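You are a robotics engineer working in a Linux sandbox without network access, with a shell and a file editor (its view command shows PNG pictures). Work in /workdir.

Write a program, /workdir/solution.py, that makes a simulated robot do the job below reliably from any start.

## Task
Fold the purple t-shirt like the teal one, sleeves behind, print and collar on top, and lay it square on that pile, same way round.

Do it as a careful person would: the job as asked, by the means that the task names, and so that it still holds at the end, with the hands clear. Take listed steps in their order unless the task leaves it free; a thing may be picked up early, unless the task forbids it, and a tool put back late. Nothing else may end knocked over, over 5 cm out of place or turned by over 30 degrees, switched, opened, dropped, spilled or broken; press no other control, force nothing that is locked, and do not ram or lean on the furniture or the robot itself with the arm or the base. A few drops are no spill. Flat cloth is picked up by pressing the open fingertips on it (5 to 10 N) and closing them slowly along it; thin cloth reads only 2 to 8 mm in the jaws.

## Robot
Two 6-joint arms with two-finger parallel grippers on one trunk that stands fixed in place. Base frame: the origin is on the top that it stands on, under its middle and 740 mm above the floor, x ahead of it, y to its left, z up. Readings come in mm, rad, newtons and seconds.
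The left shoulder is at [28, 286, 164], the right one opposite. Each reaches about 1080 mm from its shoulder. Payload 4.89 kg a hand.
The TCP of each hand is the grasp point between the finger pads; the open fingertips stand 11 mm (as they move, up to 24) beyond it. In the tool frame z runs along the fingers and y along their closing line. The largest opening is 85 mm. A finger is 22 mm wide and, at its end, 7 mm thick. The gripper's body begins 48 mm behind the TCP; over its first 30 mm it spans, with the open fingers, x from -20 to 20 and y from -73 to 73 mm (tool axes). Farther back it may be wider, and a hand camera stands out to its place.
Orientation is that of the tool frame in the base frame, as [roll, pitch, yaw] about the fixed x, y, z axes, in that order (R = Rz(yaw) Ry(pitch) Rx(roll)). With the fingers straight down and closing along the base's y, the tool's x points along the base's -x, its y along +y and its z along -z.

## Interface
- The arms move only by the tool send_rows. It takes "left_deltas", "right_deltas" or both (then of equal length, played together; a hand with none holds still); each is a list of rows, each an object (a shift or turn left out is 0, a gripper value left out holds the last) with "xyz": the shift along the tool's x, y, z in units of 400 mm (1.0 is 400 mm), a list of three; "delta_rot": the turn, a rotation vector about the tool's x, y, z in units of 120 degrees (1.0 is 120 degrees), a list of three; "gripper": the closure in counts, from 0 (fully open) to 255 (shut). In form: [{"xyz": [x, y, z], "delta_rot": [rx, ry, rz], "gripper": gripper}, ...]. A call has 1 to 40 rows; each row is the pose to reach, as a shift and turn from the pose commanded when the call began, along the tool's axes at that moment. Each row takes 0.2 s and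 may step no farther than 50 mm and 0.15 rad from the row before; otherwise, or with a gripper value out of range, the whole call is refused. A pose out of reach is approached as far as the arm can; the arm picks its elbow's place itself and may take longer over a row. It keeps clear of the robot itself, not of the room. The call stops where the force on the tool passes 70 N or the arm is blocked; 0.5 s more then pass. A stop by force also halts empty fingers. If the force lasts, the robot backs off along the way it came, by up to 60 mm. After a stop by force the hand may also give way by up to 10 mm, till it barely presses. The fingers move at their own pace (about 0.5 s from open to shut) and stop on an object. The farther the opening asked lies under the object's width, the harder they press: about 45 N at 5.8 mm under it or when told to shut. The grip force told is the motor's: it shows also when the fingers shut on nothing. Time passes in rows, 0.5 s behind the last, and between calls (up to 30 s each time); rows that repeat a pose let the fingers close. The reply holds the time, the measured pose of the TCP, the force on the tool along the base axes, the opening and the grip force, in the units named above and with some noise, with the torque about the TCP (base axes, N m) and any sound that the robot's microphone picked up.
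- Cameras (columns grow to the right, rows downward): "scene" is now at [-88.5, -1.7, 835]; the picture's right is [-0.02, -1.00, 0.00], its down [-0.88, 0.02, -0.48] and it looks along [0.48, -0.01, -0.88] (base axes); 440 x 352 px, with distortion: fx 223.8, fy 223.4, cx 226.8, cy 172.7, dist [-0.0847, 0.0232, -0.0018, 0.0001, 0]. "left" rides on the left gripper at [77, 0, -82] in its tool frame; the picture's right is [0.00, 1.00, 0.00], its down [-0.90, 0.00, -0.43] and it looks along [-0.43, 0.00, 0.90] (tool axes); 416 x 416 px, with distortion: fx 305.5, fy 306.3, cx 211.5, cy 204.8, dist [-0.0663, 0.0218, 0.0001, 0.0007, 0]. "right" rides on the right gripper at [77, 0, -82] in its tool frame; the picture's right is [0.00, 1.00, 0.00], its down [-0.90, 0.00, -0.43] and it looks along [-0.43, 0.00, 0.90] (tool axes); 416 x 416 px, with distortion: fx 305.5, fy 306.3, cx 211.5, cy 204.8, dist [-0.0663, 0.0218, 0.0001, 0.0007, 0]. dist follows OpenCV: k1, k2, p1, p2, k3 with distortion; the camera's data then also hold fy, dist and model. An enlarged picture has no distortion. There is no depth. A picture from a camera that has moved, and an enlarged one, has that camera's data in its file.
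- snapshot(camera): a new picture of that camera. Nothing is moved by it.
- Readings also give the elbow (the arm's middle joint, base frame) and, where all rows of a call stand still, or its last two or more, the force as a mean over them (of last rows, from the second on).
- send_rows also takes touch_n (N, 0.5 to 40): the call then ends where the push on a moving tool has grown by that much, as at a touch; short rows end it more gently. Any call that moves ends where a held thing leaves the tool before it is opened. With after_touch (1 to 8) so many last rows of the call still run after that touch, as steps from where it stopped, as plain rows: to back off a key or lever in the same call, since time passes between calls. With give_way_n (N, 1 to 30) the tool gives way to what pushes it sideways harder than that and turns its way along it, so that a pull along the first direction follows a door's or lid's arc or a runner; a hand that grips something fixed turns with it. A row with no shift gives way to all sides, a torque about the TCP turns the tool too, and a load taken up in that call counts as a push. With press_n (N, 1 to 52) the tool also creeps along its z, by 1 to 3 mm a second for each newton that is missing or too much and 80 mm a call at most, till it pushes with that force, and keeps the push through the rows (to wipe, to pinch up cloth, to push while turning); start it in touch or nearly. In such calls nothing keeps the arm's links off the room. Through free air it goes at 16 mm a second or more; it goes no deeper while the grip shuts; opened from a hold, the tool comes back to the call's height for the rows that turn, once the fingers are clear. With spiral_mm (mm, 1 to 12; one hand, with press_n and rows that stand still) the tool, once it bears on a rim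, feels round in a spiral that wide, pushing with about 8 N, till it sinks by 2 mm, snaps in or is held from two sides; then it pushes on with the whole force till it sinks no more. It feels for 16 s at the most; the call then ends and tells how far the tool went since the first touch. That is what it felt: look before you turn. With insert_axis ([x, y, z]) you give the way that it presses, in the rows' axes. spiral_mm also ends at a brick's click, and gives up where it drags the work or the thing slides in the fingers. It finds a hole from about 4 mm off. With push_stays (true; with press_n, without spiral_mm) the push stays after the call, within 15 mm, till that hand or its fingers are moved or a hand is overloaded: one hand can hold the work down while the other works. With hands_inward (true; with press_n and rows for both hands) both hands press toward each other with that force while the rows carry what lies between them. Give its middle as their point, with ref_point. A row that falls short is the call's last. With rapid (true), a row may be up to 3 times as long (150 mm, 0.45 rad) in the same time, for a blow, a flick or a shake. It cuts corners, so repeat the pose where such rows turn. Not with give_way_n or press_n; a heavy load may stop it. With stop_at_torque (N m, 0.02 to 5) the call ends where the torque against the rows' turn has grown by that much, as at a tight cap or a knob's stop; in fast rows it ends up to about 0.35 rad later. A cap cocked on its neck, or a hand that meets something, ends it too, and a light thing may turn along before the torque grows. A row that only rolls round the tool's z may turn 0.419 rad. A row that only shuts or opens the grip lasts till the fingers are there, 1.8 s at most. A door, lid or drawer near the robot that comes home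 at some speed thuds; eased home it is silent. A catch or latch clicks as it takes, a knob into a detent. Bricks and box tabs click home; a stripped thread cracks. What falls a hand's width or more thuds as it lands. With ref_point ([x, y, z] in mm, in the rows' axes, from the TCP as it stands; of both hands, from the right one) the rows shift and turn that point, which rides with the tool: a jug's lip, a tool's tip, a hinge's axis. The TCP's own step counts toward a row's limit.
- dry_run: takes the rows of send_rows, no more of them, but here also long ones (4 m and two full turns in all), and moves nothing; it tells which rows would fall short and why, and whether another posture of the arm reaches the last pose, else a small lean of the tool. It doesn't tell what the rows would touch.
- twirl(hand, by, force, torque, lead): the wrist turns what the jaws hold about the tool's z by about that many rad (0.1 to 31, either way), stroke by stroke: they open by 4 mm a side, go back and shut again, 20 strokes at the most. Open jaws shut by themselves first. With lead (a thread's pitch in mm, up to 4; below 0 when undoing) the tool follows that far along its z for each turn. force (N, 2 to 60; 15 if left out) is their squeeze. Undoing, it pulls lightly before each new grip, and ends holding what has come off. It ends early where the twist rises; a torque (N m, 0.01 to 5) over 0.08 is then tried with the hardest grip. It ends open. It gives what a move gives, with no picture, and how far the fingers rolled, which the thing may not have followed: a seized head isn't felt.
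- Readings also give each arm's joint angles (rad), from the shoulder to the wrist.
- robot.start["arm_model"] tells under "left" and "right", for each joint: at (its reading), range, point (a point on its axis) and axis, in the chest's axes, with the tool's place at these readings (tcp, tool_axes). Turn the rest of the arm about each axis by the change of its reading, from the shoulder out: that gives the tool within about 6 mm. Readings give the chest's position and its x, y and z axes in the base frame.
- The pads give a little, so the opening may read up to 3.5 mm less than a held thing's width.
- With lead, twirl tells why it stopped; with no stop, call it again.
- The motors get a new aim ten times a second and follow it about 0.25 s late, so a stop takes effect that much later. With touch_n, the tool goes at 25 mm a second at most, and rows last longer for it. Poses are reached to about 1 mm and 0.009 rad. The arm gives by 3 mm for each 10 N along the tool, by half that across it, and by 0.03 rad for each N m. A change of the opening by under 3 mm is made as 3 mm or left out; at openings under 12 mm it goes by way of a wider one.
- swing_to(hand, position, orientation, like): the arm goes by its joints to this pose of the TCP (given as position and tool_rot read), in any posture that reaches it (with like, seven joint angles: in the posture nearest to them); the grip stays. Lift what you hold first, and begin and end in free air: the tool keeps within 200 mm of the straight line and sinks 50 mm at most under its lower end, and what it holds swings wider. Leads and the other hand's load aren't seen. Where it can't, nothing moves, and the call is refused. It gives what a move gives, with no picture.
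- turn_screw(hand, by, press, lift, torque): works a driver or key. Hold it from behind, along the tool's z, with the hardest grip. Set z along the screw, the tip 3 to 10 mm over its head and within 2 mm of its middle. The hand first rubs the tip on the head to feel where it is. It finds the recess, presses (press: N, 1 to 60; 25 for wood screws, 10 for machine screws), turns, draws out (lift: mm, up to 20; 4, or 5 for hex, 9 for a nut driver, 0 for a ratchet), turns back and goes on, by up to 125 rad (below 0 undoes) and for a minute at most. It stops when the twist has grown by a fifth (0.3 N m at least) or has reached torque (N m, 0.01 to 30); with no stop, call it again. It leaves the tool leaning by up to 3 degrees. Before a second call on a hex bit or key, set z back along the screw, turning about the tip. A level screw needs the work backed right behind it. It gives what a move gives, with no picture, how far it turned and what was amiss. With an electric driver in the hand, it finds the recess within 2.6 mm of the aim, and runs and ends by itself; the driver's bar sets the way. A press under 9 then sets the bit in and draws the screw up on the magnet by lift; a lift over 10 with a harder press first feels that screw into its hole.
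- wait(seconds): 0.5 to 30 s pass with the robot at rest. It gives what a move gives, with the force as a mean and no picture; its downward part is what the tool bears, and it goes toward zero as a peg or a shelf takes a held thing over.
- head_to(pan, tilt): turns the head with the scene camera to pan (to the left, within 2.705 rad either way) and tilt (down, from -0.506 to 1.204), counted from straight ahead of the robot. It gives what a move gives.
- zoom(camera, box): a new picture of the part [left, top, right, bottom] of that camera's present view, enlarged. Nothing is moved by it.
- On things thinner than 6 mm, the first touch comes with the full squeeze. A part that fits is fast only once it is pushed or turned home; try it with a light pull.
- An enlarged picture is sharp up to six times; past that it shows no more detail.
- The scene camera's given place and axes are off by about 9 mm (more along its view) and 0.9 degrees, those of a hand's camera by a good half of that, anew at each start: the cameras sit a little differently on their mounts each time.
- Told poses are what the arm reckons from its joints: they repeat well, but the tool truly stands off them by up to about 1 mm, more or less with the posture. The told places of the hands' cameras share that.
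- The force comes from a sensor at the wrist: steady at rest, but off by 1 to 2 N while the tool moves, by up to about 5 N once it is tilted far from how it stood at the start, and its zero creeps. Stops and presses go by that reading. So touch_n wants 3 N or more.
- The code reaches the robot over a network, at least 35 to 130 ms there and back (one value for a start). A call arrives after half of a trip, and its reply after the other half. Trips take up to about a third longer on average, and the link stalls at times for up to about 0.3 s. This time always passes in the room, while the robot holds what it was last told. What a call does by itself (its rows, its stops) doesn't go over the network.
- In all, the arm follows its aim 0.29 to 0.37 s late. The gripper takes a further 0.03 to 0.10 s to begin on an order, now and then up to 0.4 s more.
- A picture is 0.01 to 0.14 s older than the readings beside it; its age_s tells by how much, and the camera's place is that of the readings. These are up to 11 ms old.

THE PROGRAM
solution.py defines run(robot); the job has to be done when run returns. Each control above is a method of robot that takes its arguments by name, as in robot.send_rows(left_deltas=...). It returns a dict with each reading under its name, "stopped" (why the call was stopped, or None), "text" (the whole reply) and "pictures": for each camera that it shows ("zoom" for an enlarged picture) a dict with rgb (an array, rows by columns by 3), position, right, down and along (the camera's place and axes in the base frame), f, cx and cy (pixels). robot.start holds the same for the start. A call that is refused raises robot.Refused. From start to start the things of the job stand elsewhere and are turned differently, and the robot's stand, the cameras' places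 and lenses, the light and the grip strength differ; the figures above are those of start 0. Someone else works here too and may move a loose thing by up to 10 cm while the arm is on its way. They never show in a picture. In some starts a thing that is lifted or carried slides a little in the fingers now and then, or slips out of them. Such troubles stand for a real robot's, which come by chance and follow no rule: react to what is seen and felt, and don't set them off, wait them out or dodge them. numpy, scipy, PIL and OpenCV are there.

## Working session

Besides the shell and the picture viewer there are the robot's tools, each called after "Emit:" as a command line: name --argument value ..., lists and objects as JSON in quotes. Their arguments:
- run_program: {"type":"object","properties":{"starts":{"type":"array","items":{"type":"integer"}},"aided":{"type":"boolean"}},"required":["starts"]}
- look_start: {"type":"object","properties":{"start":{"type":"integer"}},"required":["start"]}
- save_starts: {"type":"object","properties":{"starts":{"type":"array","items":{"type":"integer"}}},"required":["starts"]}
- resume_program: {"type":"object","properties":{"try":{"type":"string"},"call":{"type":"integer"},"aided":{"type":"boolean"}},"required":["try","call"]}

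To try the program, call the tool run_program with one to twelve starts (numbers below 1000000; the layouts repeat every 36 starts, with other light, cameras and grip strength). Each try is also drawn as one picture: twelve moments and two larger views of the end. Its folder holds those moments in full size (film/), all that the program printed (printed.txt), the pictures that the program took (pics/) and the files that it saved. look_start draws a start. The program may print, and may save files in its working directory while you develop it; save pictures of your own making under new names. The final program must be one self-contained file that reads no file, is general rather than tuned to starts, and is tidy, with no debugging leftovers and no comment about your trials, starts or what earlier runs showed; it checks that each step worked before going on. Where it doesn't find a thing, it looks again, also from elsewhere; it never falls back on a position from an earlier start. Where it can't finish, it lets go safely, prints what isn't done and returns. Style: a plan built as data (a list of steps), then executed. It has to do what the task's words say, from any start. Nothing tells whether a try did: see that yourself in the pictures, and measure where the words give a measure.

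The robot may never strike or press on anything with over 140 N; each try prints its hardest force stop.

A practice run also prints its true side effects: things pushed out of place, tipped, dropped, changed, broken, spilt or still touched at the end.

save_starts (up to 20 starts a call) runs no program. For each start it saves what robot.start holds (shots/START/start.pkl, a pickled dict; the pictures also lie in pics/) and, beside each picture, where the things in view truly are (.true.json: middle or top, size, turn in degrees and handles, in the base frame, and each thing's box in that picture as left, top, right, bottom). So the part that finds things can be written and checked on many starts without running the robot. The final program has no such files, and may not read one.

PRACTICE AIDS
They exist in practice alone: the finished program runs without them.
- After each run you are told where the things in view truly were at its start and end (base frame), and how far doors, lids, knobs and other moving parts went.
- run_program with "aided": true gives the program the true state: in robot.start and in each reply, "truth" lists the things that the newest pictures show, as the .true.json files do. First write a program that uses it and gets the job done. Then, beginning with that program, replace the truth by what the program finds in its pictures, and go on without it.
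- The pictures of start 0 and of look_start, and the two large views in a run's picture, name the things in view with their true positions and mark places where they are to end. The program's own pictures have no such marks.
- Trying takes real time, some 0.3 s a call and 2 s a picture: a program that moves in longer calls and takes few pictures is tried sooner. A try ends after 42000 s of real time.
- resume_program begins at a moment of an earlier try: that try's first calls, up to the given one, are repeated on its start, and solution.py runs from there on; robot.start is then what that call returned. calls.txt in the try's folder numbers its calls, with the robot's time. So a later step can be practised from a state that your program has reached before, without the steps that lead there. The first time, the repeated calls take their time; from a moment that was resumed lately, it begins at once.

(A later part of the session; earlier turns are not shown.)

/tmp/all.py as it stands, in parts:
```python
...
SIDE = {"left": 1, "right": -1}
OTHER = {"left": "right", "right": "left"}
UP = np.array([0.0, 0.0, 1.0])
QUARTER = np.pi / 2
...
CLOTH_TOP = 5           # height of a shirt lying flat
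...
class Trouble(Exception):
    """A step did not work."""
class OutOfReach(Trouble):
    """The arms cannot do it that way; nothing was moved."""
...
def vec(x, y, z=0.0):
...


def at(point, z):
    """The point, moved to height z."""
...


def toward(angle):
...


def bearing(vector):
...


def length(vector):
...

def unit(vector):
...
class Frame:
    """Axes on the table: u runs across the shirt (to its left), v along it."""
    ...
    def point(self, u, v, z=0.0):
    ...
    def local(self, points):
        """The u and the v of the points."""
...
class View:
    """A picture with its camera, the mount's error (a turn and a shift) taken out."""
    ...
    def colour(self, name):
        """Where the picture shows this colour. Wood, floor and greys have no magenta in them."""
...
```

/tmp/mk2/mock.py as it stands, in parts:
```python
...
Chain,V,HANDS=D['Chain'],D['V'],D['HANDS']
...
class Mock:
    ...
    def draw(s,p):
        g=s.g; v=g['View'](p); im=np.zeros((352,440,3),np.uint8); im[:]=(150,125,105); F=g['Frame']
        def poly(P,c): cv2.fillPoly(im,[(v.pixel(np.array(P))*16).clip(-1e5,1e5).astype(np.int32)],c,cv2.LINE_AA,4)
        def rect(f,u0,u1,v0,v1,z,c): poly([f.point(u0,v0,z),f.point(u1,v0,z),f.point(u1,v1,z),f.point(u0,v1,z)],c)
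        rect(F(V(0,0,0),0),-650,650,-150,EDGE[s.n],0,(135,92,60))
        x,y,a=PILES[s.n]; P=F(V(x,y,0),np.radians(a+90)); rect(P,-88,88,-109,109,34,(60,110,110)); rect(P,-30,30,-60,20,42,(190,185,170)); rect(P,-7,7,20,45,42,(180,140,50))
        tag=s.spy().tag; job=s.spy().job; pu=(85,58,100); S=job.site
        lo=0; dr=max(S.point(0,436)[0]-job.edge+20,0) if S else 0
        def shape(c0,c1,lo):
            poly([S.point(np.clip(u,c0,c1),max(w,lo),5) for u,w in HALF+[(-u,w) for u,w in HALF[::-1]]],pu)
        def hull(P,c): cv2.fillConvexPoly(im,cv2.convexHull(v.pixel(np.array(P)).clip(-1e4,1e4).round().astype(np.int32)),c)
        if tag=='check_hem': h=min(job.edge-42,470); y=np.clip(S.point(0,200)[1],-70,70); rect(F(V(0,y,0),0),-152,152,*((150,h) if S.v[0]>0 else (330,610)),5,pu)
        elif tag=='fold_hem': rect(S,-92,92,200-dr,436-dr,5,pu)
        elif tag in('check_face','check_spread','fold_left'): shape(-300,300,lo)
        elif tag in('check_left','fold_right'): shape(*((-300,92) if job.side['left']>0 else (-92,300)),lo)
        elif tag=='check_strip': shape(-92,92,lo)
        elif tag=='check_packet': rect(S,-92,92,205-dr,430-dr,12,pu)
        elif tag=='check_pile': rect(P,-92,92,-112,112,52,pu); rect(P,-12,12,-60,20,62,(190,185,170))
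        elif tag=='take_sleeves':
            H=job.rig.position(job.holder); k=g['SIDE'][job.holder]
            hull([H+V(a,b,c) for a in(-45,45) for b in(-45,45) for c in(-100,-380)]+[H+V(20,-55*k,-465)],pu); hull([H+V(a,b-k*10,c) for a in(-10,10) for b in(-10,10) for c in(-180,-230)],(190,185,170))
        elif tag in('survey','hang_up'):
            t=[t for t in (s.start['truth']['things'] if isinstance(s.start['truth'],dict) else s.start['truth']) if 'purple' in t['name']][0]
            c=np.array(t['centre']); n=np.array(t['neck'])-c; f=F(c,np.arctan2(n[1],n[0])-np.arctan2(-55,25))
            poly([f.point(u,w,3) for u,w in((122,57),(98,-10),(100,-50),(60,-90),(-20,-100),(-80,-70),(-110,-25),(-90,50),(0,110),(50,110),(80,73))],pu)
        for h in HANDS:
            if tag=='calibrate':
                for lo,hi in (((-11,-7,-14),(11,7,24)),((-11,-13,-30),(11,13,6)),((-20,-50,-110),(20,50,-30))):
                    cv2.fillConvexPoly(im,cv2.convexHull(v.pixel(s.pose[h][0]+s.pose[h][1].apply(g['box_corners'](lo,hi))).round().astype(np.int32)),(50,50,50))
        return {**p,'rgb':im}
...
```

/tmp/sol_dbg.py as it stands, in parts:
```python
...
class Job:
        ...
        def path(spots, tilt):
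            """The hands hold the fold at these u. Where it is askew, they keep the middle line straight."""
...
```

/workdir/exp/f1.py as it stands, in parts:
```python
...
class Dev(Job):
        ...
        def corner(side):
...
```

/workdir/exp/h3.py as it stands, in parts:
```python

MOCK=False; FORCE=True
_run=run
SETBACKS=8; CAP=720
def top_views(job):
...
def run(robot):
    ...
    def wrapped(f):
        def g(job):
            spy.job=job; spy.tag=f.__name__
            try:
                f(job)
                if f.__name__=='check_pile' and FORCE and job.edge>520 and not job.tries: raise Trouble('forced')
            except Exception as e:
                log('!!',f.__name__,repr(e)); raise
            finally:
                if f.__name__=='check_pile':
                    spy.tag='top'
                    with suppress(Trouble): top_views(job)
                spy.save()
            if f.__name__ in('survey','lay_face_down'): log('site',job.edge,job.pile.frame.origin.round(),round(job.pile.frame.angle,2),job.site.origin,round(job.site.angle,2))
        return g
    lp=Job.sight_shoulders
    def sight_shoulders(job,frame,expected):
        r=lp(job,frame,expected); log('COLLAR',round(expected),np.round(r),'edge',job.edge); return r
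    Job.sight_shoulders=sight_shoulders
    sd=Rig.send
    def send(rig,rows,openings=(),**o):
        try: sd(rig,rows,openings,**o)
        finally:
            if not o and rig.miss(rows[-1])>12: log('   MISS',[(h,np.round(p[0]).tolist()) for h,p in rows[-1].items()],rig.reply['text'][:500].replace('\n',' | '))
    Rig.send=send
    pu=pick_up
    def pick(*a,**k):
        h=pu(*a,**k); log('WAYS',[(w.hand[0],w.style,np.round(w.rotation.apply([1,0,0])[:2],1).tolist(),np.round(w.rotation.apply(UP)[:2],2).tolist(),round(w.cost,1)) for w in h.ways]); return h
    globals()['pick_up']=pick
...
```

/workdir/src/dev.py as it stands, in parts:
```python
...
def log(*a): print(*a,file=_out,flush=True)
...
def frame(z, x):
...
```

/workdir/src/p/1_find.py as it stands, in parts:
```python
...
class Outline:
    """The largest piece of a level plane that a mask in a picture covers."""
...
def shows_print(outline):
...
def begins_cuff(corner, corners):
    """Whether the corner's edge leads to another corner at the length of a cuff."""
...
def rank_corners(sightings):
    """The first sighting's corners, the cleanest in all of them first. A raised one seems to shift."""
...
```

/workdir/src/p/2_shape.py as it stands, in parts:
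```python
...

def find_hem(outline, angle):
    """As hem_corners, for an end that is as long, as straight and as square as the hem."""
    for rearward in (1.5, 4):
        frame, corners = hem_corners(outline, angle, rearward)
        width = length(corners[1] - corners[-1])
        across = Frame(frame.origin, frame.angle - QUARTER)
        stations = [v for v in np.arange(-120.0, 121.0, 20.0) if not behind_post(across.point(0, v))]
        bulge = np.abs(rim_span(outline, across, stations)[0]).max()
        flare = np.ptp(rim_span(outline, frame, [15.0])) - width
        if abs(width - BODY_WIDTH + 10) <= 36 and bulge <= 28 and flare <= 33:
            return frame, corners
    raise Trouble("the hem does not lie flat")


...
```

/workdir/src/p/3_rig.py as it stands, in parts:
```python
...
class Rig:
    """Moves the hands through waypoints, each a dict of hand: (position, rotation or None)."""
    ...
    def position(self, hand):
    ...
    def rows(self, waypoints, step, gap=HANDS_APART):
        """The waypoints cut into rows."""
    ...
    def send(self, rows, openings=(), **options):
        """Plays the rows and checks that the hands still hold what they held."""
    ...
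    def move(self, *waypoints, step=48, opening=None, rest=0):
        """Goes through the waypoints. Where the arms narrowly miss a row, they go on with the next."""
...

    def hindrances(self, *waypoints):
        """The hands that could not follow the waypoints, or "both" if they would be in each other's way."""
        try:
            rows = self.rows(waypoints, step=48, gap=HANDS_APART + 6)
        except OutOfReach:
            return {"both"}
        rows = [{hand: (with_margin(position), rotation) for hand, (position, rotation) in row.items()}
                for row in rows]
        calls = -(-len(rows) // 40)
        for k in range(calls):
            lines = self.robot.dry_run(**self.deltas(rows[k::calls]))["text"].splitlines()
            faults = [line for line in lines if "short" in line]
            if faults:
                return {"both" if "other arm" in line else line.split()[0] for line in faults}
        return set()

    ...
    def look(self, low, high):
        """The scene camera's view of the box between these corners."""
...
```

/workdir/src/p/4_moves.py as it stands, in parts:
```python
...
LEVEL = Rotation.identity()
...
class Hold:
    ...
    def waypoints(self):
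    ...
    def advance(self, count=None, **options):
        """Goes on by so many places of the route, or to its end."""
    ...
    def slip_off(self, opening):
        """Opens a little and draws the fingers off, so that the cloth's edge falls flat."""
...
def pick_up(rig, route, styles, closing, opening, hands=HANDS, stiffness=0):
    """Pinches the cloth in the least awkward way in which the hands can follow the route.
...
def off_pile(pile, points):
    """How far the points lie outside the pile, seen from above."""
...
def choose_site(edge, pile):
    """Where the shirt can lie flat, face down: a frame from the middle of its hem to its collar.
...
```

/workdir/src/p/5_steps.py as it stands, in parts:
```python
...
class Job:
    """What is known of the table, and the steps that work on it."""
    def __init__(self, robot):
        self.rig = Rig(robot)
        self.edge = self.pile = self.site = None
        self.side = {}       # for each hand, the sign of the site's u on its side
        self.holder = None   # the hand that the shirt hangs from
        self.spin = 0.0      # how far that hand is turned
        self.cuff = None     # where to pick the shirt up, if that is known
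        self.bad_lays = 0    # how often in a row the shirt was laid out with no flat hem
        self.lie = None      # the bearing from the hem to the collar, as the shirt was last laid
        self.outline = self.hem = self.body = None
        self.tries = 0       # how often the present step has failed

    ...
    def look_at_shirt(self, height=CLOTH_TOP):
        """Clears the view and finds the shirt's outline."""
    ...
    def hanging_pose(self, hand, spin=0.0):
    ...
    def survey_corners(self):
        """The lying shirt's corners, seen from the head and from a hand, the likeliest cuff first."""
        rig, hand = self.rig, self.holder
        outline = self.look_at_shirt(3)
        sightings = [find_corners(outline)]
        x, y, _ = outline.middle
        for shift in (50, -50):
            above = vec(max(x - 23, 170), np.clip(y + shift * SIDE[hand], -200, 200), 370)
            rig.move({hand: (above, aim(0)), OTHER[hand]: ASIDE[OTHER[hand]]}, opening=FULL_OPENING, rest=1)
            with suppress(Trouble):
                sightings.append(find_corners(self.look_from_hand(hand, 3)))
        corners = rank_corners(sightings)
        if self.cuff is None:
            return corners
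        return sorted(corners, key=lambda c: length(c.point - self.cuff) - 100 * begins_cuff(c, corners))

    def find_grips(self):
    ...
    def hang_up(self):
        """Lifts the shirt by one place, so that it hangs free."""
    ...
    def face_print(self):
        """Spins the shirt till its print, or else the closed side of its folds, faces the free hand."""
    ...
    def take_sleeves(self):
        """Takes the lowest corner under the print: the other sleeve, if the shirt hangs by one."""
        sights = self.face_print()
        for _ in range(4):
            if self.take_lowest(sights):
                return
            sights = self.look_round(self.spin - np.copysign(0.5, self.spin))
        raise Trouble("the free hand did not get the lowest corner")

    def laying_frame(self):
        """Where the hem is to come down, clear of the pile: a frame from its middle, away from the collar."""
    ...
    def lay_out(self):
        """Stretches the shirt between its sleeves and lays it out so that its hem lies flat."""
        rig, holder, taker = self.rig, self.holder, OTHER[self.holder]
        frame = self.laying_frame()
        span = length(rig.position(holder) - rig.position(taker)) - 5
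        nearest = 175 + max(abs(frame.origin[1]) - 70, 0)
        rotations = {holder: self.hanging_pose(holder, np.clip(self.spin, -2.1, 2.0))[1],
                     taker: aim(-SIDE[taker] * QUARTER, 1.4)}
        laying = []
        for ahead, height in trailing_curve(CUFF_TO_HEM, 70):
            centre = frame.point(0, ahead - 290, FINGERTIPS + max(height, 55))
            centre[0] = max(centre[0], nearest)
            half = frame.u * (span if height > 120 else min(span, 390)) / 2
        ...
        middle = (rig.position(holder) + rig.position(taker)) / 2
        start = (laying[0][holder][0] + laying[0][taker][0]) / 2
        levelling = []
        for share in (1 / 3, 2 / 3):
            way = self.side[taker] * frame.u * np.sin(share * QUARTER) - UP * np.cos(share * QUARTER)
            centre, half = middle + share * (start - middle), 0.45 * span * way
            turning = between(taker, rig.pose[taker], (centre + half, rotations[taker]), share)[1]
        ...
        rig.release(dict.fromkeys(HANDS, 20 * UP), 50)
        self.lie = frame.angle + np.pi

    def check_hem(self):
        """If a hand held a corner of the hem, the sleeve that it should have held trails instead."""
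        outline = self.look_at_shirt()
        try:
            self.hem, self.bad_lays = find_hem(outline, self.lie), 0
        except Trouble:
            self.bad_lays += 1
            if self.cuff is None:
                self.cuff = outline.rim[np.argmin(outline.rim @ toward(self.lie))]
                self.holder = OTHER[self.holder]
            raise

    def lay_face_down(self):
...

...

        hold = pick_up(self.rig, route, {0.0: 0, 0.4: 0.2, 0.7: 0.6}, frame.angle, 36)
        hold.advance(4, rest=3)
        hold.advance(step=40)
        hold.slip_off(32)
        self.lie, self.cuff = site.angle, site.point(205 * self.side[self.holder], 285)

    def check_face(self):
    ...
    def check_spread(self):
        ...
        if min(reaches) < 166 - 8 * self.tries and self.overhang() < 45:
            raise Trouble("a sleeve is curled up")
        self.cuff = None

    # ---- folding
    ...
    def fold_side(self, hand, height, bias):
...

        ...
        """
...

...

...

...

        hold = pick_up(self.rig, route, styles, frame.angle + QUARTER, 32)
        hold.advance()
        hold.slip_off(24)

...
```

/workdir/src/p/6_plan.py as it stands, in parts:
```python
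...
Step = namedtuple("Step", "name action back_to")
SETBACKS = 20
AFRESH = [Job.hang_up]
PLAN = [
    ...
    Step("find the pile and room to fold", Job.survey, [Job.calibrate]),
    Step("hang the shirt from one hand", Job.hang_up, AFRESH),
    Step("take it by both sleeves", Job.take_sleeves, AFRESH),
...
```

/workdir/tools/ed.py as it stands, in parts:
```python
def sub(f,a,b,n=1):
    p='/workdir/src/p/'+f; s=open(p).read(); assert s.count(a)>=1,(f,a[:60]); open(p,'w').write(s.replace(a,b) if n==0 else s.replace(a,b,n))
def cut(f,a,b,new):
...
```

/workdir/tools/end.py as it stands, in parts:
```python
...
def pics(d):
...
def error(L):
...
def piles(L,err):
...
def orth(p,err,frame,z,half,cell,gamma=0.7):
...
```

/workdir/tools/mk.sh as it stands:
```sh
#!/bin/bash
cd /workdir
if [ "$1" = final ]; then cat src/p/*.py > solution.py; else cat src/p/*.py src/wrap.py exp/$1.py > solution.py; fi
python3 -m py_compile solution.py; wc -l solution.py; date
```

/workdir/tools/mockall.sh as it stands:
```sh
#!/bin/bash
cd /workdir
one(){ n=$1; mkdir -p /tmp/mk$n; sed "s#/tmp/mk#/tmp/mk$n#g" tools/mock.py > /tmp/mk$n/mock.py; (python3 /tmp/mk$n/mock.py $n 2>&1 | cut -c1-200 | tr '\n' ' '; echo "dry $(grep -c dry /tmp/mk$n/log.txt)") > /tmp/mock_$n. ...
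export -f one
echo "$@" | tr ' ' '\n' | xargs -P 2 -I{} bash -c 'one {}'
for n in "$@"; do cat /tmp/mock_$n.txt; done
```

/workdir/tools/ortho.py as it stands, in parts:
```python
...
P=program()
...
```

```bash
cd /workdir; cp -r src/p src/p_old10; cat tools/ed.py; python3 - <<'EOF'
import re
def sub(f,a,b):
    p='/workdir/src/p/'+f; s=open(p).read(); assert s.count(a)==1,(f,a,s.count(a)); open(p,'w').write(s.replace(a,b))
sub('2_shape.py','''def find_hem(outline, angle):
    """As hem_corners, for an end that is as long, as straight and as square as the hem."""''','''def find_hem(outline, angle, slack):
    """As hem_corners, for an end that is as long, as straight and as square as the hem."""''')
sub('2_shape.py','''<= 36 and bulge <= 28 and flare <= 33:''','''<= 36 + slack and bulge <= 28 and flare <= 33 + slack:''')
sub('3_rig.py','''    def hindrances(self, *waypoints):''','''    def tauten(self, shifts):
        """Shifts the hands till the cloth between them pulls, and eases them back a little."""
        waypoint = {hand: (self.position(hand) + shift, None) for hand, shift in shifts.items()}
        self.send(self.rows([waypoint], step=20), touch_n=4)
        self.move({hand: (self.position(hand) - 10 * unit(shift), None) for hand, shift in shifts.items()})

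    def hindrances(self, *waypoints):''')
sub('5_steps.py','''        self.cuff = None     # where to pick the shirt up, if that is known
''','''        self.sleeves = {}    # where each hand finds its sleeve, as far as that is known
''')
sub('5_steps.py','''        corners = rank_corners(sightings)
        if self.cuff is None:
            return corners
        return sorted(corners, key=lambda c: length(c.point - self.cuff) - 100 * begins_cuff(c, corners))
''','''        corners, cuff = rank_corners(sightings), self.sleeves.get(hand)
        if cuff is None:
            return corners
        return sorted(corners, key=lambda c: length(c.point - cuff) - 100 * begins_cuff(c, corners))
''')
sub('5_steps.py','''        self.cuff = None
        rig.move(hold.waypoints()[3], {hand: self.hanging_pose(hand)})
''','''        self.sleeves = {}
        rig.move(hold.waypoints()[3], {hand: self.hanging_pose(hand)})

    def find_sleeve_end(self, place, outward):
        """A grip at the outer end of the cloth that lies free on the table by that place."""
        cells = self.outline.cells
        free = (cells[:, 0] < self.edge - 20) & (off_pile(self.pile, cells) > 33)
        cells = cells[free & (np.linalg.norm(cells - place, axis=1) < 70)]
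        if len(cells) < 400:
            raise OutOfReach("a sleeve does not lie free")
        out = cells @ outward
        return at(cells[out > out.max() - 28].mean(0), CLOTH_TOP)

    def lift_by_sleeves(self, places):
        """Takes both sleeves off the table and stretches the shirt between them."""
        self.look_at_shirt()
        way = places["left"] - places["right"]
        grips = {hand: self.find_sleeve_end(places[hand], SIDE[hand] * unit(way)) for hand in HANDS}
        centre = vec(self.hanging_pose("left")[0][0], self.laying_frame().origin[1], 460)
        half = vec(0, min(length(grips["left"] - grips["right"]), 360) / 2)

        def route(hand, _):
            return [(place, LEVEL) for place in (grips[hand], at(grips[hand], 120), centre + SIDE[hand] * half)]

        hold = pick_up(self.rig, route, {None: 0}, bearing(way), 45)
        self.sleeves, self.spin = {}, 0.0
        hold.advance(rest=3)
        self.rig.tauten({hand: SIDE[hand] * (vec(0, 240) - half) for hand in HANDS})

    def lift_shirt(self):
        """By both sleeves at once, if it is known where they lie; that is tried only once."""
        if len(self.sleeves) == 2:
            places, self.sleeves = self.sleeves, {self.holder: self.sleeves[self.holder]}
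            with suppress(OutOfReach):
                return self.lift_by_sleeves(places)
        return self.hang_up()
''')
sub('5_steps.py','''        sights = self.face_print()
        for _ in range(4):''','''        if self.rig.holding == set(HANDS):
            return
        sights = self.face_print()
        for _ in range(4):''')
sub('5_steps.py','''        levelling = []
        for share in (1 / 3, 2 / 3):
            way = self.side[taker] * frame.u * np.sin(share * QUARTER) - UP * np.cos(share * QUARTER)
''','''        levelling, droop = [], QUARTER * (rig.position(holder)[2] > rig.position(taker)[2] + 100)
        for share in (1 / 3, 2 / 3):
            way = self.side[taker] * frame.u * np.cos((1 - share) * droop) - UP * np.sin((1 - share) * droop)
''')
sub('5_steps.py','''        self.lie = frame.angle + np.pi

    def check_hem(self):
        """If a hand held a corner of the hem, the sleeve that it should have held trails instead."""
        outline = self.look_at_shirt()
        try:
            self.hem, self.bad_lays = find_hem(outline, self.lie), 0
        except Trouble:
            self.bad_lays += 1
            if self.cuff is None:
                self.cuff = outline.rim[np.argmin(outline.rim @ toward(self.lie))]
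                self.holder = OTHER[self.holder]
            raise
''','''        self.lie, self.sleeves = frame.angle + np.pi, {hand: at(rig.position(hand), 0) for hand in HANDS}

    def find_trailing_sleeve(self):
        """If a hand held a corner of the hem, the sleeve that it missed trails on its side, as far as a hem."""
        rim = self.outline.rim
        trail = self.laying_frame().local(rim)[1]
        tip = rim[trail > trail.max() - 10].mean(0)
        self.holder = min(HANDS, key=lambda hand: length(self.sleeves[hand] - tip))
        self.sleeves[self.holder] = tip
        if trail.max() < -70 or self.bad_lays % 5 == 4:
            del self.sleeves[OTHER[self.holder]]

    def check_hem(self):
        """A hem that was already laid on the site may have a curled corner."""
        outline, on_site = self.look_at_shirt(), toward(self.lie) @ self.site.v > 0
        try:
            self.hem, self.bad_lays = find_hem(outline, self.lie, slack=20 * on_site), 0
        except Trouble:
            self.bad_lays += 1
            if self.sleeves and not on_site:
                self.find_trailing_sleeve()
            raise
''')
sub('5_steps.py','''        hold.advance(4, rest=3)
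        hold.advance(step=40)
        hold.slip_off(32)
        self.lie, self.cuff = site.angle, site.point(205 * self.side[self.holder], 285)
''','''        self.sleeves = {}
        hold.advance(4, rest=3)
        hold.advance(step=40)
        hold.slip_off(32)
        self.lie, self.sleeves = site.angle, {hand: site.point(205 * self.side[hand], 285) for hand in HANDS}
''')
sub('5_steps.py','''            self.holder = OTHER[self.holder]
            raise Trouble("the shirt lies face up''','''            self.sleeves = {OTHER[self.holder]: self.sleeves[self.holder]}
            self.holder = OTHER[self.holder]
            raise Trouble("the shirt lies face up''')
sub('5_steps.py','''            raise Trouble("a sleeve is curled up")
        self.cuff = None
''','''            raise Trouble("a sleeve is curled up")
''')
sub('5_steps.py','''        hold = pick_up(self.rig, route, styles, frame.angle + QUARTER, 32)
''','''        hold = pick_up(self.rig, route, styles, frame.angle + QUARTER, 32)
        self.sleeves = {}
''')
sub('6_plan.py','AFRESH = [Job.hang_up]','AFRESH = [Job.lift_shirt]')
sub('6_plan.py','Step("hang the shirt from one hand", Job.hang_up, AFRESH)','Step("lift the shirt", Job.lift_shirt, AFRESH)')
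EOF
grep -n "self.cuff" src/p/*.py; awk 'length>110{print FILENAME": "FNR": "length}' src/p/*.py
sed -e 's/FORCE=True/FORCE=False/; s/SETBACKS=8; CAP=720/SETBACKS=8; CAP=620/' exp/h3.py > exp/h4.py
python3 - <<'EOF'
p='/workdir/exp/h4.py'; s=open(p).read()
s=s.replace("""                if f.__name__=='check_pile' and FORCE""","""                if f.__name__=='check_face':
                    N[0]+=1
                    if N[0]==2: job.sleeves={job.holder:job.sleeves[job.holder]}
                    if N[0]<=2: raise Trouble('forced')
                if f.__name__=='check_pile' and FORCE""")
s=s.replace("_run=run\n","_run=run; N=[0]\n")
s=s.replace("    sd=Rig.send\n","""    tt=Rig.tauten
    def tauten(rig,shifts):
        a=length(rig.position('left')-rig.position('right')); tt(rig,shifts); log('TAUT',round(a),round(length(rig.position('left')-rig.position('right'))),rig.reply['left_contact_force'],rig.reply['right_contact_force'])
        rig.look(vec(0,-520),vec(700,520,500))
    Rig.tauten=tauten
    sd=Rig.send
""")
open(p,'w').write(s)
EOF
sed -i "s/elif tag in('survey','hang_up'):/elif tag=='lift_shirt' and job.lie is not None: shape(-300,300,lo)\n        elif tag in('survey','lift_shirt'):/" tools/mock.py
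tools/mk.sh h4; time tools/mockall.sh 0 2 7 15 18 32; grep -n "TAUT\|WAYS\|!!" /tmp/mk0/log.txt
```

```text
def sub(f,a,b,n=1):
    p='/workdir/src/p/'+f; s=open(p).read(); assert s.count(a)>=1,(f,a[:60]); open(p,'w').write(s.replace(a,b) if n==0 else s.replace(a,b,n))
def cut(f,a,b,new):
    p='/workdir/src/p/'+f; s=open(p).read(); i=s.index(a); j=s.index(b,i) if b else len(s); open(p,'w').write(s[:i]+new+s[j:])
src/p/5_steps.py: 180: 112
src/p/5_steps.py: 285: 112
1580 solution.py
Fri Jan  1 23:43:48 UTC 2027
Could not see it lie face down: forced. Could not see it lie face down: forced. The purple t-shirt lies folded on the pile. 0 t 229 dry 3
Could not see it lie face down: forced. Could not see it lie face down: forced. The purple t-shirt lies folded on the pile. 2 t 233 dry 3
Could not see it lie face down: forced. Could not see it lie face down: forced. The purple t-shirt lies folded on the pile. 7 t 231 dry 3
Could not see it lie face down: forced. Could not see it lie face down: forced. The purple t-shirt lies folded on the pile. 15 t 235 dry 0
Could not see it lie face down: forced. Could not see it lie face down: forced. The purple t-shirt lies folded on the pile. 18 t 225 dry 0
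Could not see it lie face down: forced. Could not see it lie face down: forced. The purple t-shirt lies folded on the pile. 32 t 236 dry 0
11:WAYS [('r', None, [-0.9, -0.3], [0.0, 0.0], np.float64(-0.6))]
27:WAYS [('l', 0.4, [-0.0, 1.0], [0.0, 0.0], np.float64(-0.3)), ('r', 0.0, [0.0, -1.0], [0.0, 0.0], np.float64(-0.4))]
33:!! check_face Trouble('forced')
37:WAYS [('l', None, [-1.0, 0.1], [0.0, 0.0], np.float64(-0.7)), ('r', None, [-1.0, 0.1], [0.0, 0.0], np.float64(-0.7))]
41:TAUT 360 460 [0.0, 0.0, 0.0] [0.0, 0.0, 0.0]
50:WAYS [('l', 0.4, [-0.0, 1.0], [0.0, 0.0], np.float64(-0.3)), ('r', 0.0, [0.0, -1.0], [0.0, 0.0], np.float64(-0.4))]
56:!! check_face Trouble('forced')
62:WAYS [('r', None, [-0.7, 0.7], [0.0, 0.0], np.float64(-0.3))]
78:WAYS [('l', 0.4, [-0.0, 1.0], [0.0, 0.0], np.float64(-0.3)), ('r', 0.0, [0.0, -1.0], [0.0, 0.0], np.float64(-0.4))]
87:WAYS [('l', (0.5, 15), [-1.0, 0.1], [0.0, 0.0], np.float64(-0.3)), ('r', (0.5, 15), [-1.0, 0.1], [0.0, 0.0], np.float64(-0.3))]
94:WAYS [('l', (0.5, 15), [-1.0, 0.1], [0.0, 0.0], np.float64(-0.4)), ('r', (0.5, 15), [-1.0, 0.1], [0.0, 0.0], np.float64(1.4))]
101:WAYS [('l', (0.5, 10), [0.1, 1.0], [0.0, 0.0], np.float64(-0.8)), ('r', (0.5, 10), [-0.1, -1.0], [0.0, 0.0], np.float64(-0.8))]
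108:WAYS [('l', (66, 0.0, 0.9, 0.6), [0.1, 1.0], [0.0, 0.0], np.float64(-0.3)), ('r', (66, 0.0, 0.6, 0.6), [-0.1, -1.0], [0.0, 0.0], np.float64(-0.7))]
real	0m34.029s
user	0m50.756s
sys	0m3.115s
```

```bash
cd /workdir; python3 - <<'EOF'
import sys; sys.path.insert(0,'tools')
from end import *
globals().update({k:v for k,v in P.items() if not k.startswith('__')})
L=pics('runs/030_start154'); err=error(L); D={p['name']:p for p in L}
job=Job.__new__(Job); job.pile=piles(L,err)[0][1]; job.edge=600; job.site=choose_site(600,job.pile); job.side={'left':1,'right':-1}; job.bad_lays=1
fr=job.laying_frame(); print(job.site.origin,job.site.angle,fr.origin); A=[]; F=Frame(vec(320,-40),0.0); c=1.5
for name in ('076_zoom','145_zoom','215_zoom','272_zoom','351_zoom','418_zoom'):
    v=View(D[name],err); job.outline=Outline(v,v.colour('purple'),5,'s')
    if name=='076_zoom': job.sleeves={h:job.site.point(205*job.side[h],285) for h in HANDS}
    else:
        job.sleeves={h:fr.point(195*job.side[h],-290) for h in HANDS}; job.find_trailing_sleeve()
    im=orth(D[name],err,F,5,(320,280),c)
    def dot(p,col):
        u,w=F.local(p); cv2.circle(im,(int((320-u)/c),int((280-w)/c)),4,col,-1)
    for p in job.sleeves.values(): dot(p,(255,255,0))
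    if len(job.sleeves)==2:
        way=job.sleeves['left']-job.sleeves['right']
        for h in HANDS: dot(job.find_sleeve_end(job.sleeves[h],SIDE[h]*unit(way)),(0,255,0) if h=='left' else (255,0,0))
    A.append(im)
cv2.imwrite('view/b.png',np.vstack([np.hstack(A[:3]),np.hstack(A[3:])])[...,::-1])
EOF
```

```text
[152. -64.   0.] 0.0 [470. -64.   0.]
```

View /workdir/view/b.png

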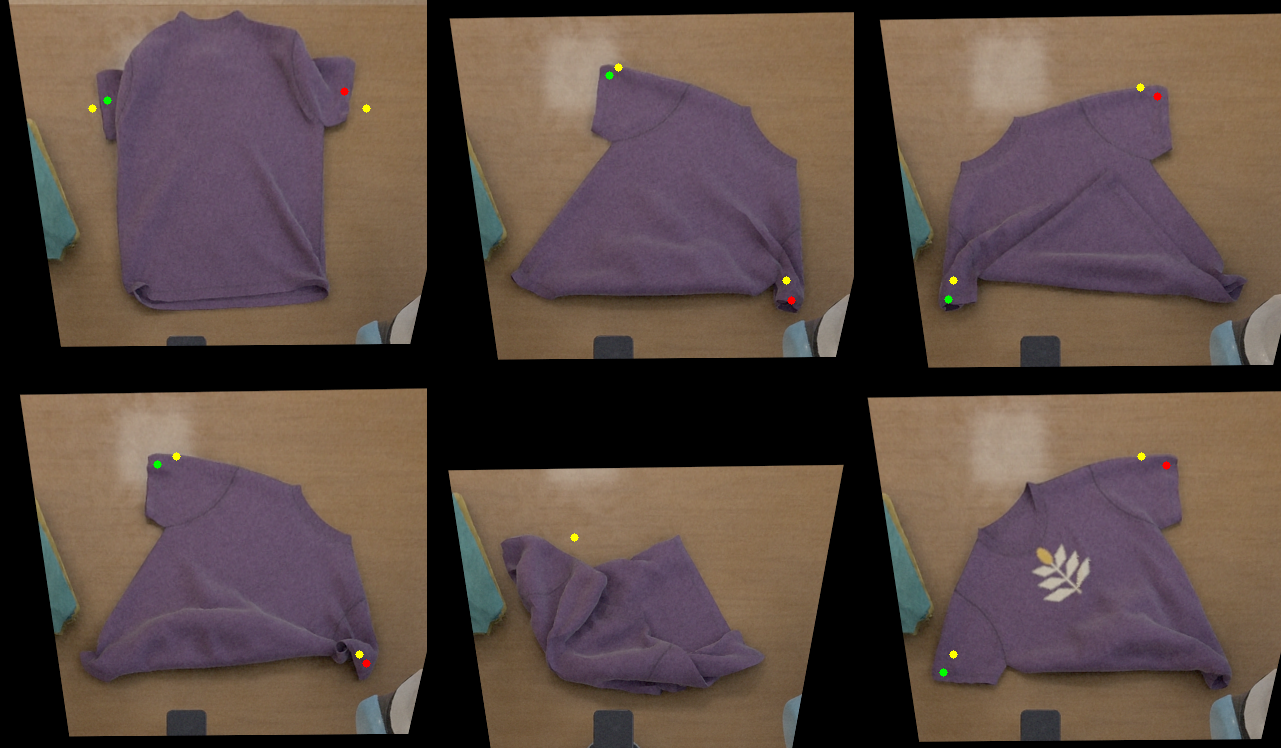

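```bash
cd /workdir; python3 - <<'EOF'
import sys; sys.path.insert(0,'tools')
from ed import *
cut('5_steps.py','    def find_trailing_sleeve(self):','    def check_hem(self):','''    def find_trailing_sleeve(self):
        """If a hand held a corner of the hem, the sleeve that it missed trails where the hem should be.

        If the print shows beside it, the hands have to swap sleeves.
        """
        rim = self.outline.rim
        trail = self.laying_frame().local(rim)[1]
        tip = rim[trail > trail.max() - 10].mean(0)
        nearer = min(HANDS, key=lambda hand: length(self.sleeves[hand] - tip))
        self.holder = OTHER[nearer] if shows_print(self.outline) else nearer
        self.sleeves[self.holder] = tip
        if self.holder != nearer or trail.max() < -70 or self.bad_lays % 5 == 4:
            del self.sleeves[OTHER[self.holder]]

''')
sub('5_steps.py','''            return [(place, LEVEL) for place in (grips[hand], at(grips[hand], 120), centre + SIDE[hand] * half)]
''','''            return [(grips[hand], LEVEL), (at(grips[hand], 120), LEVEL), (centre + SIDE[hand] * half, LEVEL)]
''')
EOF
awk 'length>110{print FILENAME": "FNR": "length}' src/p/*.py; tools/mk.sh h4; tools/mockall.sh 12 21
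```

```text
1584 solution.py
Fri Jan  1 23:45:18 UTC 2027
Could not see it lie face down: forced. Could not see it lie face down: forced. The purple t-shirt lies folded on the pile. 12 t 236 dry 0
Could not see it lie face down: forced. Could not see it lie face down: forced. The purple t-shirt lies folded on the pile. 21 t 226 dry 0
```

Emit:
run_program --starts '[84,85,86,87,88,89,90,91,92,93,101,104]' --aided true

```text
start 84: the program ran to its end; ended at 367 s after 199 calls; force stops 0; side effects: none; picture: runs/031_start84/film.png
truly, at the start (base frame, mm): purple t-shirt middle [270.0, -157.0, 24.0], its own corners (two of the hem, then the upper outer ends) [[299.0, -148.0, 1.0], [276.0, -137.0, 1.0], [222.0, -182.0, 1.0], [282.0, -75.0, 7.0]], the middle of its top edge [272.0, -217.0, 10.0], 23% lying open; folded teal t-shirt middle [207.0, 218.0, 31.0], turned 71.0 degrees; folded yellow t-shirt middle [209.0, 212.0, 10.0], turned 69.0 degrees
truly, at the end (base frame, mm): purple t-shirt middle [218.0, 215.0, 58.0], its own corners (two of the hem, then the upper outer ends) [[135.0, 192.0, 43.0], [192.0, 303.0, 49.0], [152.0, 233.0, 57.0], [173.0, 250.0, 43.0]], the middle of its top edge [89.0, 255.0, 36.0], 30% lying open
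Could not see it lie face down: forced.
Could not see it lie face down: forced.
The purple t-shirt lies folded on the pile.

start 85: the program ran to its end; ended at 489 s after 275 calls; force stops 0; side effects: none; picture: runs/031_start85/film.png
truly, at the start (base frame, mm): purple t-shirt middle [236.0, -50.0, 24.0], its own corners (two of the hem, then the upper outer ends) [[262.0, -34.0, 1.0], [237.0, -29.0, 1.0], [197.0, -88.0, 1.0], [225.0, 32.0, 7.0]], the middle of its top edge [256.0, -107.0, 10.0], 23% lying open; folded teal t-shirt middle [198.0, 222.0, 31.0], turned 95.0 degrees; folded yellow t-shirt middle [198.0, 215.0, 10.0], turned 93.0 degrees
truly, at the end (base frame, mm): purple t-shirt middle [213.0, 221.0, 59.0], its own corners (two of the hem, then the upper outer ends) [[140.0, 165.0, 43.0], [152.0, 250.0, 44.0], [152.0, 201.0, 56.0], [170.0, 255.0, 52.0]], the middle of its top edge [83.0, 213.0, 42.0], 28% lying open
Could not see it lie face down: forced.
Could not see it lie face down: forced.
Could not see the hem lie flat: the hem does not lie flat.
Could not see the hem lie flat: the hem does not lie flat.
The purple t-shirt lies folded on the pile.

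start 86: the program ran to its end; ended at 372 s after 225 calls; force stops 0; side effects: none; picture: runs/031_start86/film.png
truly, at the start (base frame, mm): purple t-shirt middle [430.0, -115.0, 24.0], its own corners (two of the hem, then the upper outer ends) [[459.0, -103.0, 1.0], [435.0, -94.0, 1.0], [385.0, -144.0, 1.0], [436.0, -32.0, 7.0]], the middle of its top edge [438.0, -175.0, 10.0], 23% lying open; folded teal t-shirt middle [314.0, 315.0, 31.0], turned 70.0 degrees; folded yellow t-shirt middle [316.0, 308.0, 10.0], turned 68.0 degrees
truly, at the end (base frame, mm): purple t-shirt middle [324.0, 305.0, 57.0], its own corners (two of the hem, then the upper outer ends) [[238.0, 270.0, 47.0], [278.0, 374.0, 45.0], [257.0, 284.0, 56.0], [298.0, 348.0, 47.0]], the middle of its top edge [198.0, 349.0, 37.0], 30% lying open
Could not see it lie face down: forced.
Could not see it lie face down: forced.
The purple t-shirt lies folded on the pile.

start 87: the program ran to its end; ended at 620 s after 361 calls; force stops 0; side effects: purple tee is still touched; picture: runs/031_start87/film.png
truly, at the start (base frame, mm): purple t-shirt middle [229.0, -34.0, 24.0], its own corners (two of the hem, then the upper outer ends) [[259.0, -28.0, 1.0], [237.0, -15.0, 1.0], [179.0, -56.0, 1.0], [248.0, 46.0, 7.0]], the middle of its top edge [227.0, -95.0, 10.0], 23% lying open
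truly, at the end (base frame, mm): purple t-shirt middle [293.0, -70.0, 395.0], its own corners (two of the hem, then the upper outer ends) [[321.0, -33.0, 286.0], [298.0, -16.0, 507.0], [291.0, -64.0, 395.0], [314.0, -44.0, 176.0]], the middle of its top edge [266.0, -153.0, 295.0], 13% lying open; folded teal t-shirt middle [210.0, 234.0, 31.0], turned 87.0 degrees; folded yellow t-shirt middle [212.0, 234.0, 10.0], turned 84.0 degrees
Could not see it lie face down: forced.
Could not see it lie face down: forced.
Could not see the hem lie flat: the hem does not lie flat.
Could not see the hem lie flat: the hem does not lie flat.
Could not see the hem lie flat: the hem does not lie flat.
Could not see the hem lie flat: the shirt has no straight end.
Cap('time cap')

start 88: the program ran to its end; ended at 413 s after 247 calls; force stops 0; side effects: none; picture: runs/031_start88/film.png
truly, at the start (base frame, mm): purple t-shirt middle [245.0, 20.0, 24.0], its own corners (two of the hem, then the upper outer ends) [[275.0, 15.0, 1.0], [259.0, 35.0, 1.0], [190.0, 18.0, 1.0], [291.0, 88.0, 7.0]], the middle of its top edge [221.0, -36.0, 10.0], 24% lying open; folded teal t-shirt middle [303.0, 352.0, 31.0], turned 116.0 degrees; folded yellow t-shirt middle [307.0, 352.0, 10.0], turned 113.0 degrees
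truly, at the end (base frame, mm): purple t-shirt middle [318.0, 364.0, 56.0], its own corners (two of the hem, then the upper outer ends) [[275.0, 271.0, 45.0], [211.0, 378.0, 50.0], [271.0, 323.0, 53.0], [282.0, 363.0, 46.0]], the middle of its top edge [206.0, 312.0, 43.0], 28% lying open
Could not see it lie face down: forced.
Could not see it lie face down: forced.
Could not see the hem lie flat: the shirt has no straight end.
The purple t-shirt lies folded on the pile.

start 89: the program ran to its end; ended at 399 s after 244 calls; force stops 0; side effects: none; picture: runs/031_start89/film.png
truly, at the start (base frame, mm): purple t-shirt middle [314.0, -7.0, 24.0], its own corners (two of the hem, then the upper outer ends) [[344.0, -12.0, 1.0], [328.0, 8.0, 1.0], [259.0, -9.0, 1.0], [361.0, 61.0, 7.0]], the middle of its top edge [289.0, -62.0, 10.0], 23% lying open; folded teal t-shirt middle [319.0, 313.0, 31.0], turned 105.0 degrees; folded yellow t-shirt middle [320.0, 304.0, 10.0], turned 102.0 degrees
truly, at the end (base frame, mm): purple t-shirt middle [334.0, 316.0, 56.0], its own corners (two of the hem, then the upper outer ends) [[293.0, 248.0, 44.0], [262.0, 329.0, 43.0], [281.0, 281.0, 49.0], [308.0, 300.0, 50.0]], the middle of its top edge [199.0, 278.0, 38.0], 30% lying open; folded teal t-shirt middle [319.0, 313.0, 31.0], turned 105.0 degrees
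Could not see it lie face down: forced.
Could not see it lie face down: forced.
Could not see the hem lie flat: the shirt has no straight end.
The purple t-shirt lies folded on the pile.

start 90: the program ran to its end; ended at 333 s after 195 calls; force stops 0; side effects: purple tee is still touched; picture: runs/031_start90/film.png
truly, at the start (base frame, mm): purple t-shirt middle [121.0, 156.0, 24.0], its own corners (two of the hem, then the upper outer ends) [[97.0, 137.0, 1.0], [122.0, 135.0, 1.0], [157.0, 197.0, 1.0], [140.0, 75.0, 7.0]], the middle of its top edge [96.0, 211.0, 10.0], 23% lying open
truly, at the end (base frame, mm): purple t-shirt middle [504.0, 473.0, 110.0], its own corners (two of the hem, then the upper outer ends) [[593.0, 295.0, 8.0], [605.0, 407.0, 11.0], [529.0, 574.0, 145.0], [493.0, 533.0, 16.0]], the middle of its top edge [471.0, 535.0, 280.0], 21% lying open
Could not see it lie face down: forced.
Could not see it lie face down: forced.
Could not see the hem lie flat: the shirt has no straight end.
Could not lay it out: the cloth slipped out of the left hand.
Could not lift the shirt: a move fell short (out of reach).
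Could not lift the shirt: a move fell short (out of reach).
Could not lift the shirt: a move fell short (out of reach).
Could not lift the shirt: a move fell short (out of reach).
Could not lift the shirt: a move fell short (out of reach).
Not done: lift the shirt; take it by both sleeves; lay it out; see the hem lie flat; lay it on its face; see it lie face down; see it lie spread; fold in the left side; see the left side folded; fold in the right side; see both sides folded; fold up the hem; see the packet's size; lay it on the pile; see it lie square, print up.

start 91: the program ran to its end; ended at 520 s after 290 calls; force stops 0; side effects: none; picture: runs/031_start91/film.png
truly, at the start (base frame, mm): purple t-shirt middle [271.0, 21.0, 24.0], its own corners (two of the hem, then the upper outer ends) [[300.0, 29.0, 1.0], [278.0, 41.0, 1.0], [222.0, -3.0, 1.0], [285.0, 103.0, 7.0]], the middle of its top edge [272.0, -39.0, 10.0], 24% lying open; folded teal t-shirt middle [294.0, 344.0, 31.0], turned 73.0 degrees; folded yellow t-shirt middle [296.0, 340.0, 10.0], turned 70.0 degrees
truly, at the end (base frame, mm): purple t-shirt middle [317.0, 339.0, 58.0], its own corners (two of the hem, then the upper outer ends) [[215.0, 330.0, 52.0], [239.0, 403.0, 53.0], [254.0, 336.0, 54.0], [291.0, 366.0, 50.0]], the middle of its top edge [201.0, 368.0, 43.0], 26% lying open
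Could not see it lie face down: forced.
Could not see it lie face down: forced.
Could not see the hem lie flat: the hem does not lie flat.
Could not see the hem lie flat: the hem does not lie flat.
The purple t-shirt lies folded on the pile.

start 92: the program ran to its end; ended at 478 s after 276 calls; force stops 0; side effects: none; picture: runs/031_start92/film.png
truly, at the start (base frame, mm): purple t-shirt middle [369.0, -79.0, 24.0], its own corners (two of the hem, then the upper outer ends) [[398.0, -67.0, 1.0], [374.0, -58.0, 1.0], [324.0, -109.0, 1.0], [373.0, 4.0, 7.0]], the middle of its top edge [378.0, -139.0, 10.0], 23% lying open; folded teal t-shirt middle [421.0, 305.0, 31.0], turned 89.0 degrees; folded yellow t-shirt middle [423.0, 304.0, 10.0], turned 86.0 degrees
truly, at the end (base frame, mm): purple t-shirt middle [439.0, 303.0, 57.0], its own corners (two of the hem, then the upper outer ends) [[358.0, 248.0, 48.0], [385.0, 358.0, 46.0], [372.0, 280.0, 49.0], [427.0, 340.0, 50.0]], the middle of its top edge [305.0, 295.0, 43.0], 29% lying open; folded teal t-shirt middle [421.0, 305.0, 31.0], turned 89.0 degrees; folded yellow t-shirt middle [423.0, 304.0, 10.0], turned 86.0 degrees
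Could not see it lie face down: forced.
Could not see it lie face down: forced.
Could not see the hem lie flat: the hem does not lie flat.
Could not see the hem lie flat: the hem does not lie flat.
The purple t-shirt lies folded on the pile.

start 93: the program ran to its end; ended at 621 s after 347 calls; force stops 0; side effects: purple tee is still touched; picture: runs/031_start93/film.png
truly, at the start (base frame, mm): purple t-shirt middle [131.0, 156.0, 24.0], its own corners (two of the hem, then the upper outer ends) [[106.0, 138.0, 1.0], [131.0, 136.0, 1.0], [167.0, 196.0, 1.0], [146.0, 75.0, 7.0]], the middle of its top edge [108.0, 213.0, 10.0], 24% lying open
truly, at the end (base frame, mm): purple t-shirt middle [378.0, 63.0, 336.0], its own corners (two of the hem, then the upper outer ends) [[331.0, 101.0, 353.0], [345.0, 42.0, 599.0], [358.0, 2.0, 269.0], [445.0, 74.0, 126.0]], the middle of its top edge [328.0, 42.0, 167.0], 13% lying open; folded teal t-shirt middle [250.0, -232.0, 31.0], turned -107.0 degrees; folded yellow t-shirt middle [248.0, -227.0, 10.0], turned -110.0 degrees
Could not see it lie face down: forced.
Could not see it lie face down: forced.
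Could not see the hem lie flat: the shirt has no straight end.
Could not see the hem lie flat: the shirt has no straight end.
Could not see the hem lie flat: the hem does not lie flat.
Could not see the hem lie flat: the shirt has no straight end.
Could not see the hem lie flat: the hem does not lie flat.
Could not see the hem lie flat: the shirt has no straight end.
Cap('time cap')

start 101: the program ran to its end; ended at 626 s after 386 calls; force stops 0; side effects: purple tee is still touched; picture: runs/031_start101/film.png
truly, at the start (base frame, mm): purple t-shirt middle [156.0, -90.0, 24.0], its own corners (two of the hem, then the upper outer ends) [[185.0, -80.0, 1.0], [162.0, -70.0, 1.0], [110.0, -118.0, 1.0], [164.0, -8.0, 7.0]], the middle of its top edge [162.0, -151.0, 10.0], 23% lying open; folded teal t-shirt middle [241.0, 245.0, 31.0], turned 91.0 degrees; folded yellow t-shirt middle [243.0, 242.0, 10.0], turned 89.0 degrees
truly, at the end (base frame, mm): purple t-shirt middle [258.0, 251.0, 54.0], its own corners (two of the hem, then the upper outer ends) [[173.0, 345.0, 32.0], [198.0, 190.0, 43.0], [220.0, 254.0, 46.0], [175.0, 291.0, 43.0]], the middle of its top edge [146.0, 217.0, 43.0], 30% lying open; folded teal t-shirt middle [241.0, 245.0, 31.0], turned 91.0 degrees; folded yellow t-shirt middle [243.0, 242.0, 10.0], turned 89.0 degrees
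Could not see it lie face down: forced.
Could not see it lie face down: forced.
Could not see the hem lie flat: the hem does not lie flat.
Could not lay it out: a move fell short (out of reach).
Could not see the hem lie flat: the shirt has no straight end.
Could not see it lie square, print up: the shirt is not folded square.
Cap('time cap')

start 104: the program ran to its end; ended at 546 s after 296 calls; force stops 0; side effects: none; picture: runs/031_start104/film.png
truly, at the start (base frame, mm): purple t-shirt middle [179.0, -66.0, 24.0], its own corners (two of the hem, then the upper outer ends) [[206.0, -53.0, 1.0], [182.0, -46.0, 1.0], [136.0, -99.0, 1.0], [178.0, 16.0, 7.0]], the middle of its top edge [191.0, -126.0, 10.0], 23% lying open
truly, at the end (base frame, mm): purple t-shirt middle [142.0, -145.0, 22.0], its own corners (two of the hem, then the upper outer ends) [[158.0, -3.0, 2.0], [225.0, -24.0, 9.0], [114.0, -172.0, 1.0], [172.0, -187.0, 8.0]], the middle of its top edge [142.0, -242.0, 1.0], 29% lying open
Could not see it lie face down: forced.
Could not see the hem lie flat: the hem does not lie flat.
Could not see it lie face down: forced.
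Could not see the hem lie flat: the hem does not lie flat.
Could not see it lie spread: the shirt does not lie spread out.
Could not see the hem lie flat: the hem does not lie flat.
Could not see the hem lie flat: the hem does not lie flat.
Could not see the hem lie flat: the hem does not lie flat.
Could not see the hem lie flat: the hem does not lie flat.
Not done: see the hem lie flat; lay it on its face; see it lie face down; see it lie spread; fold in the left side; see the left side folded; fold in the right side; see both sides folded; fold up the hem; see the packet's size; lay it on the pile; see it lie square, print up.
```

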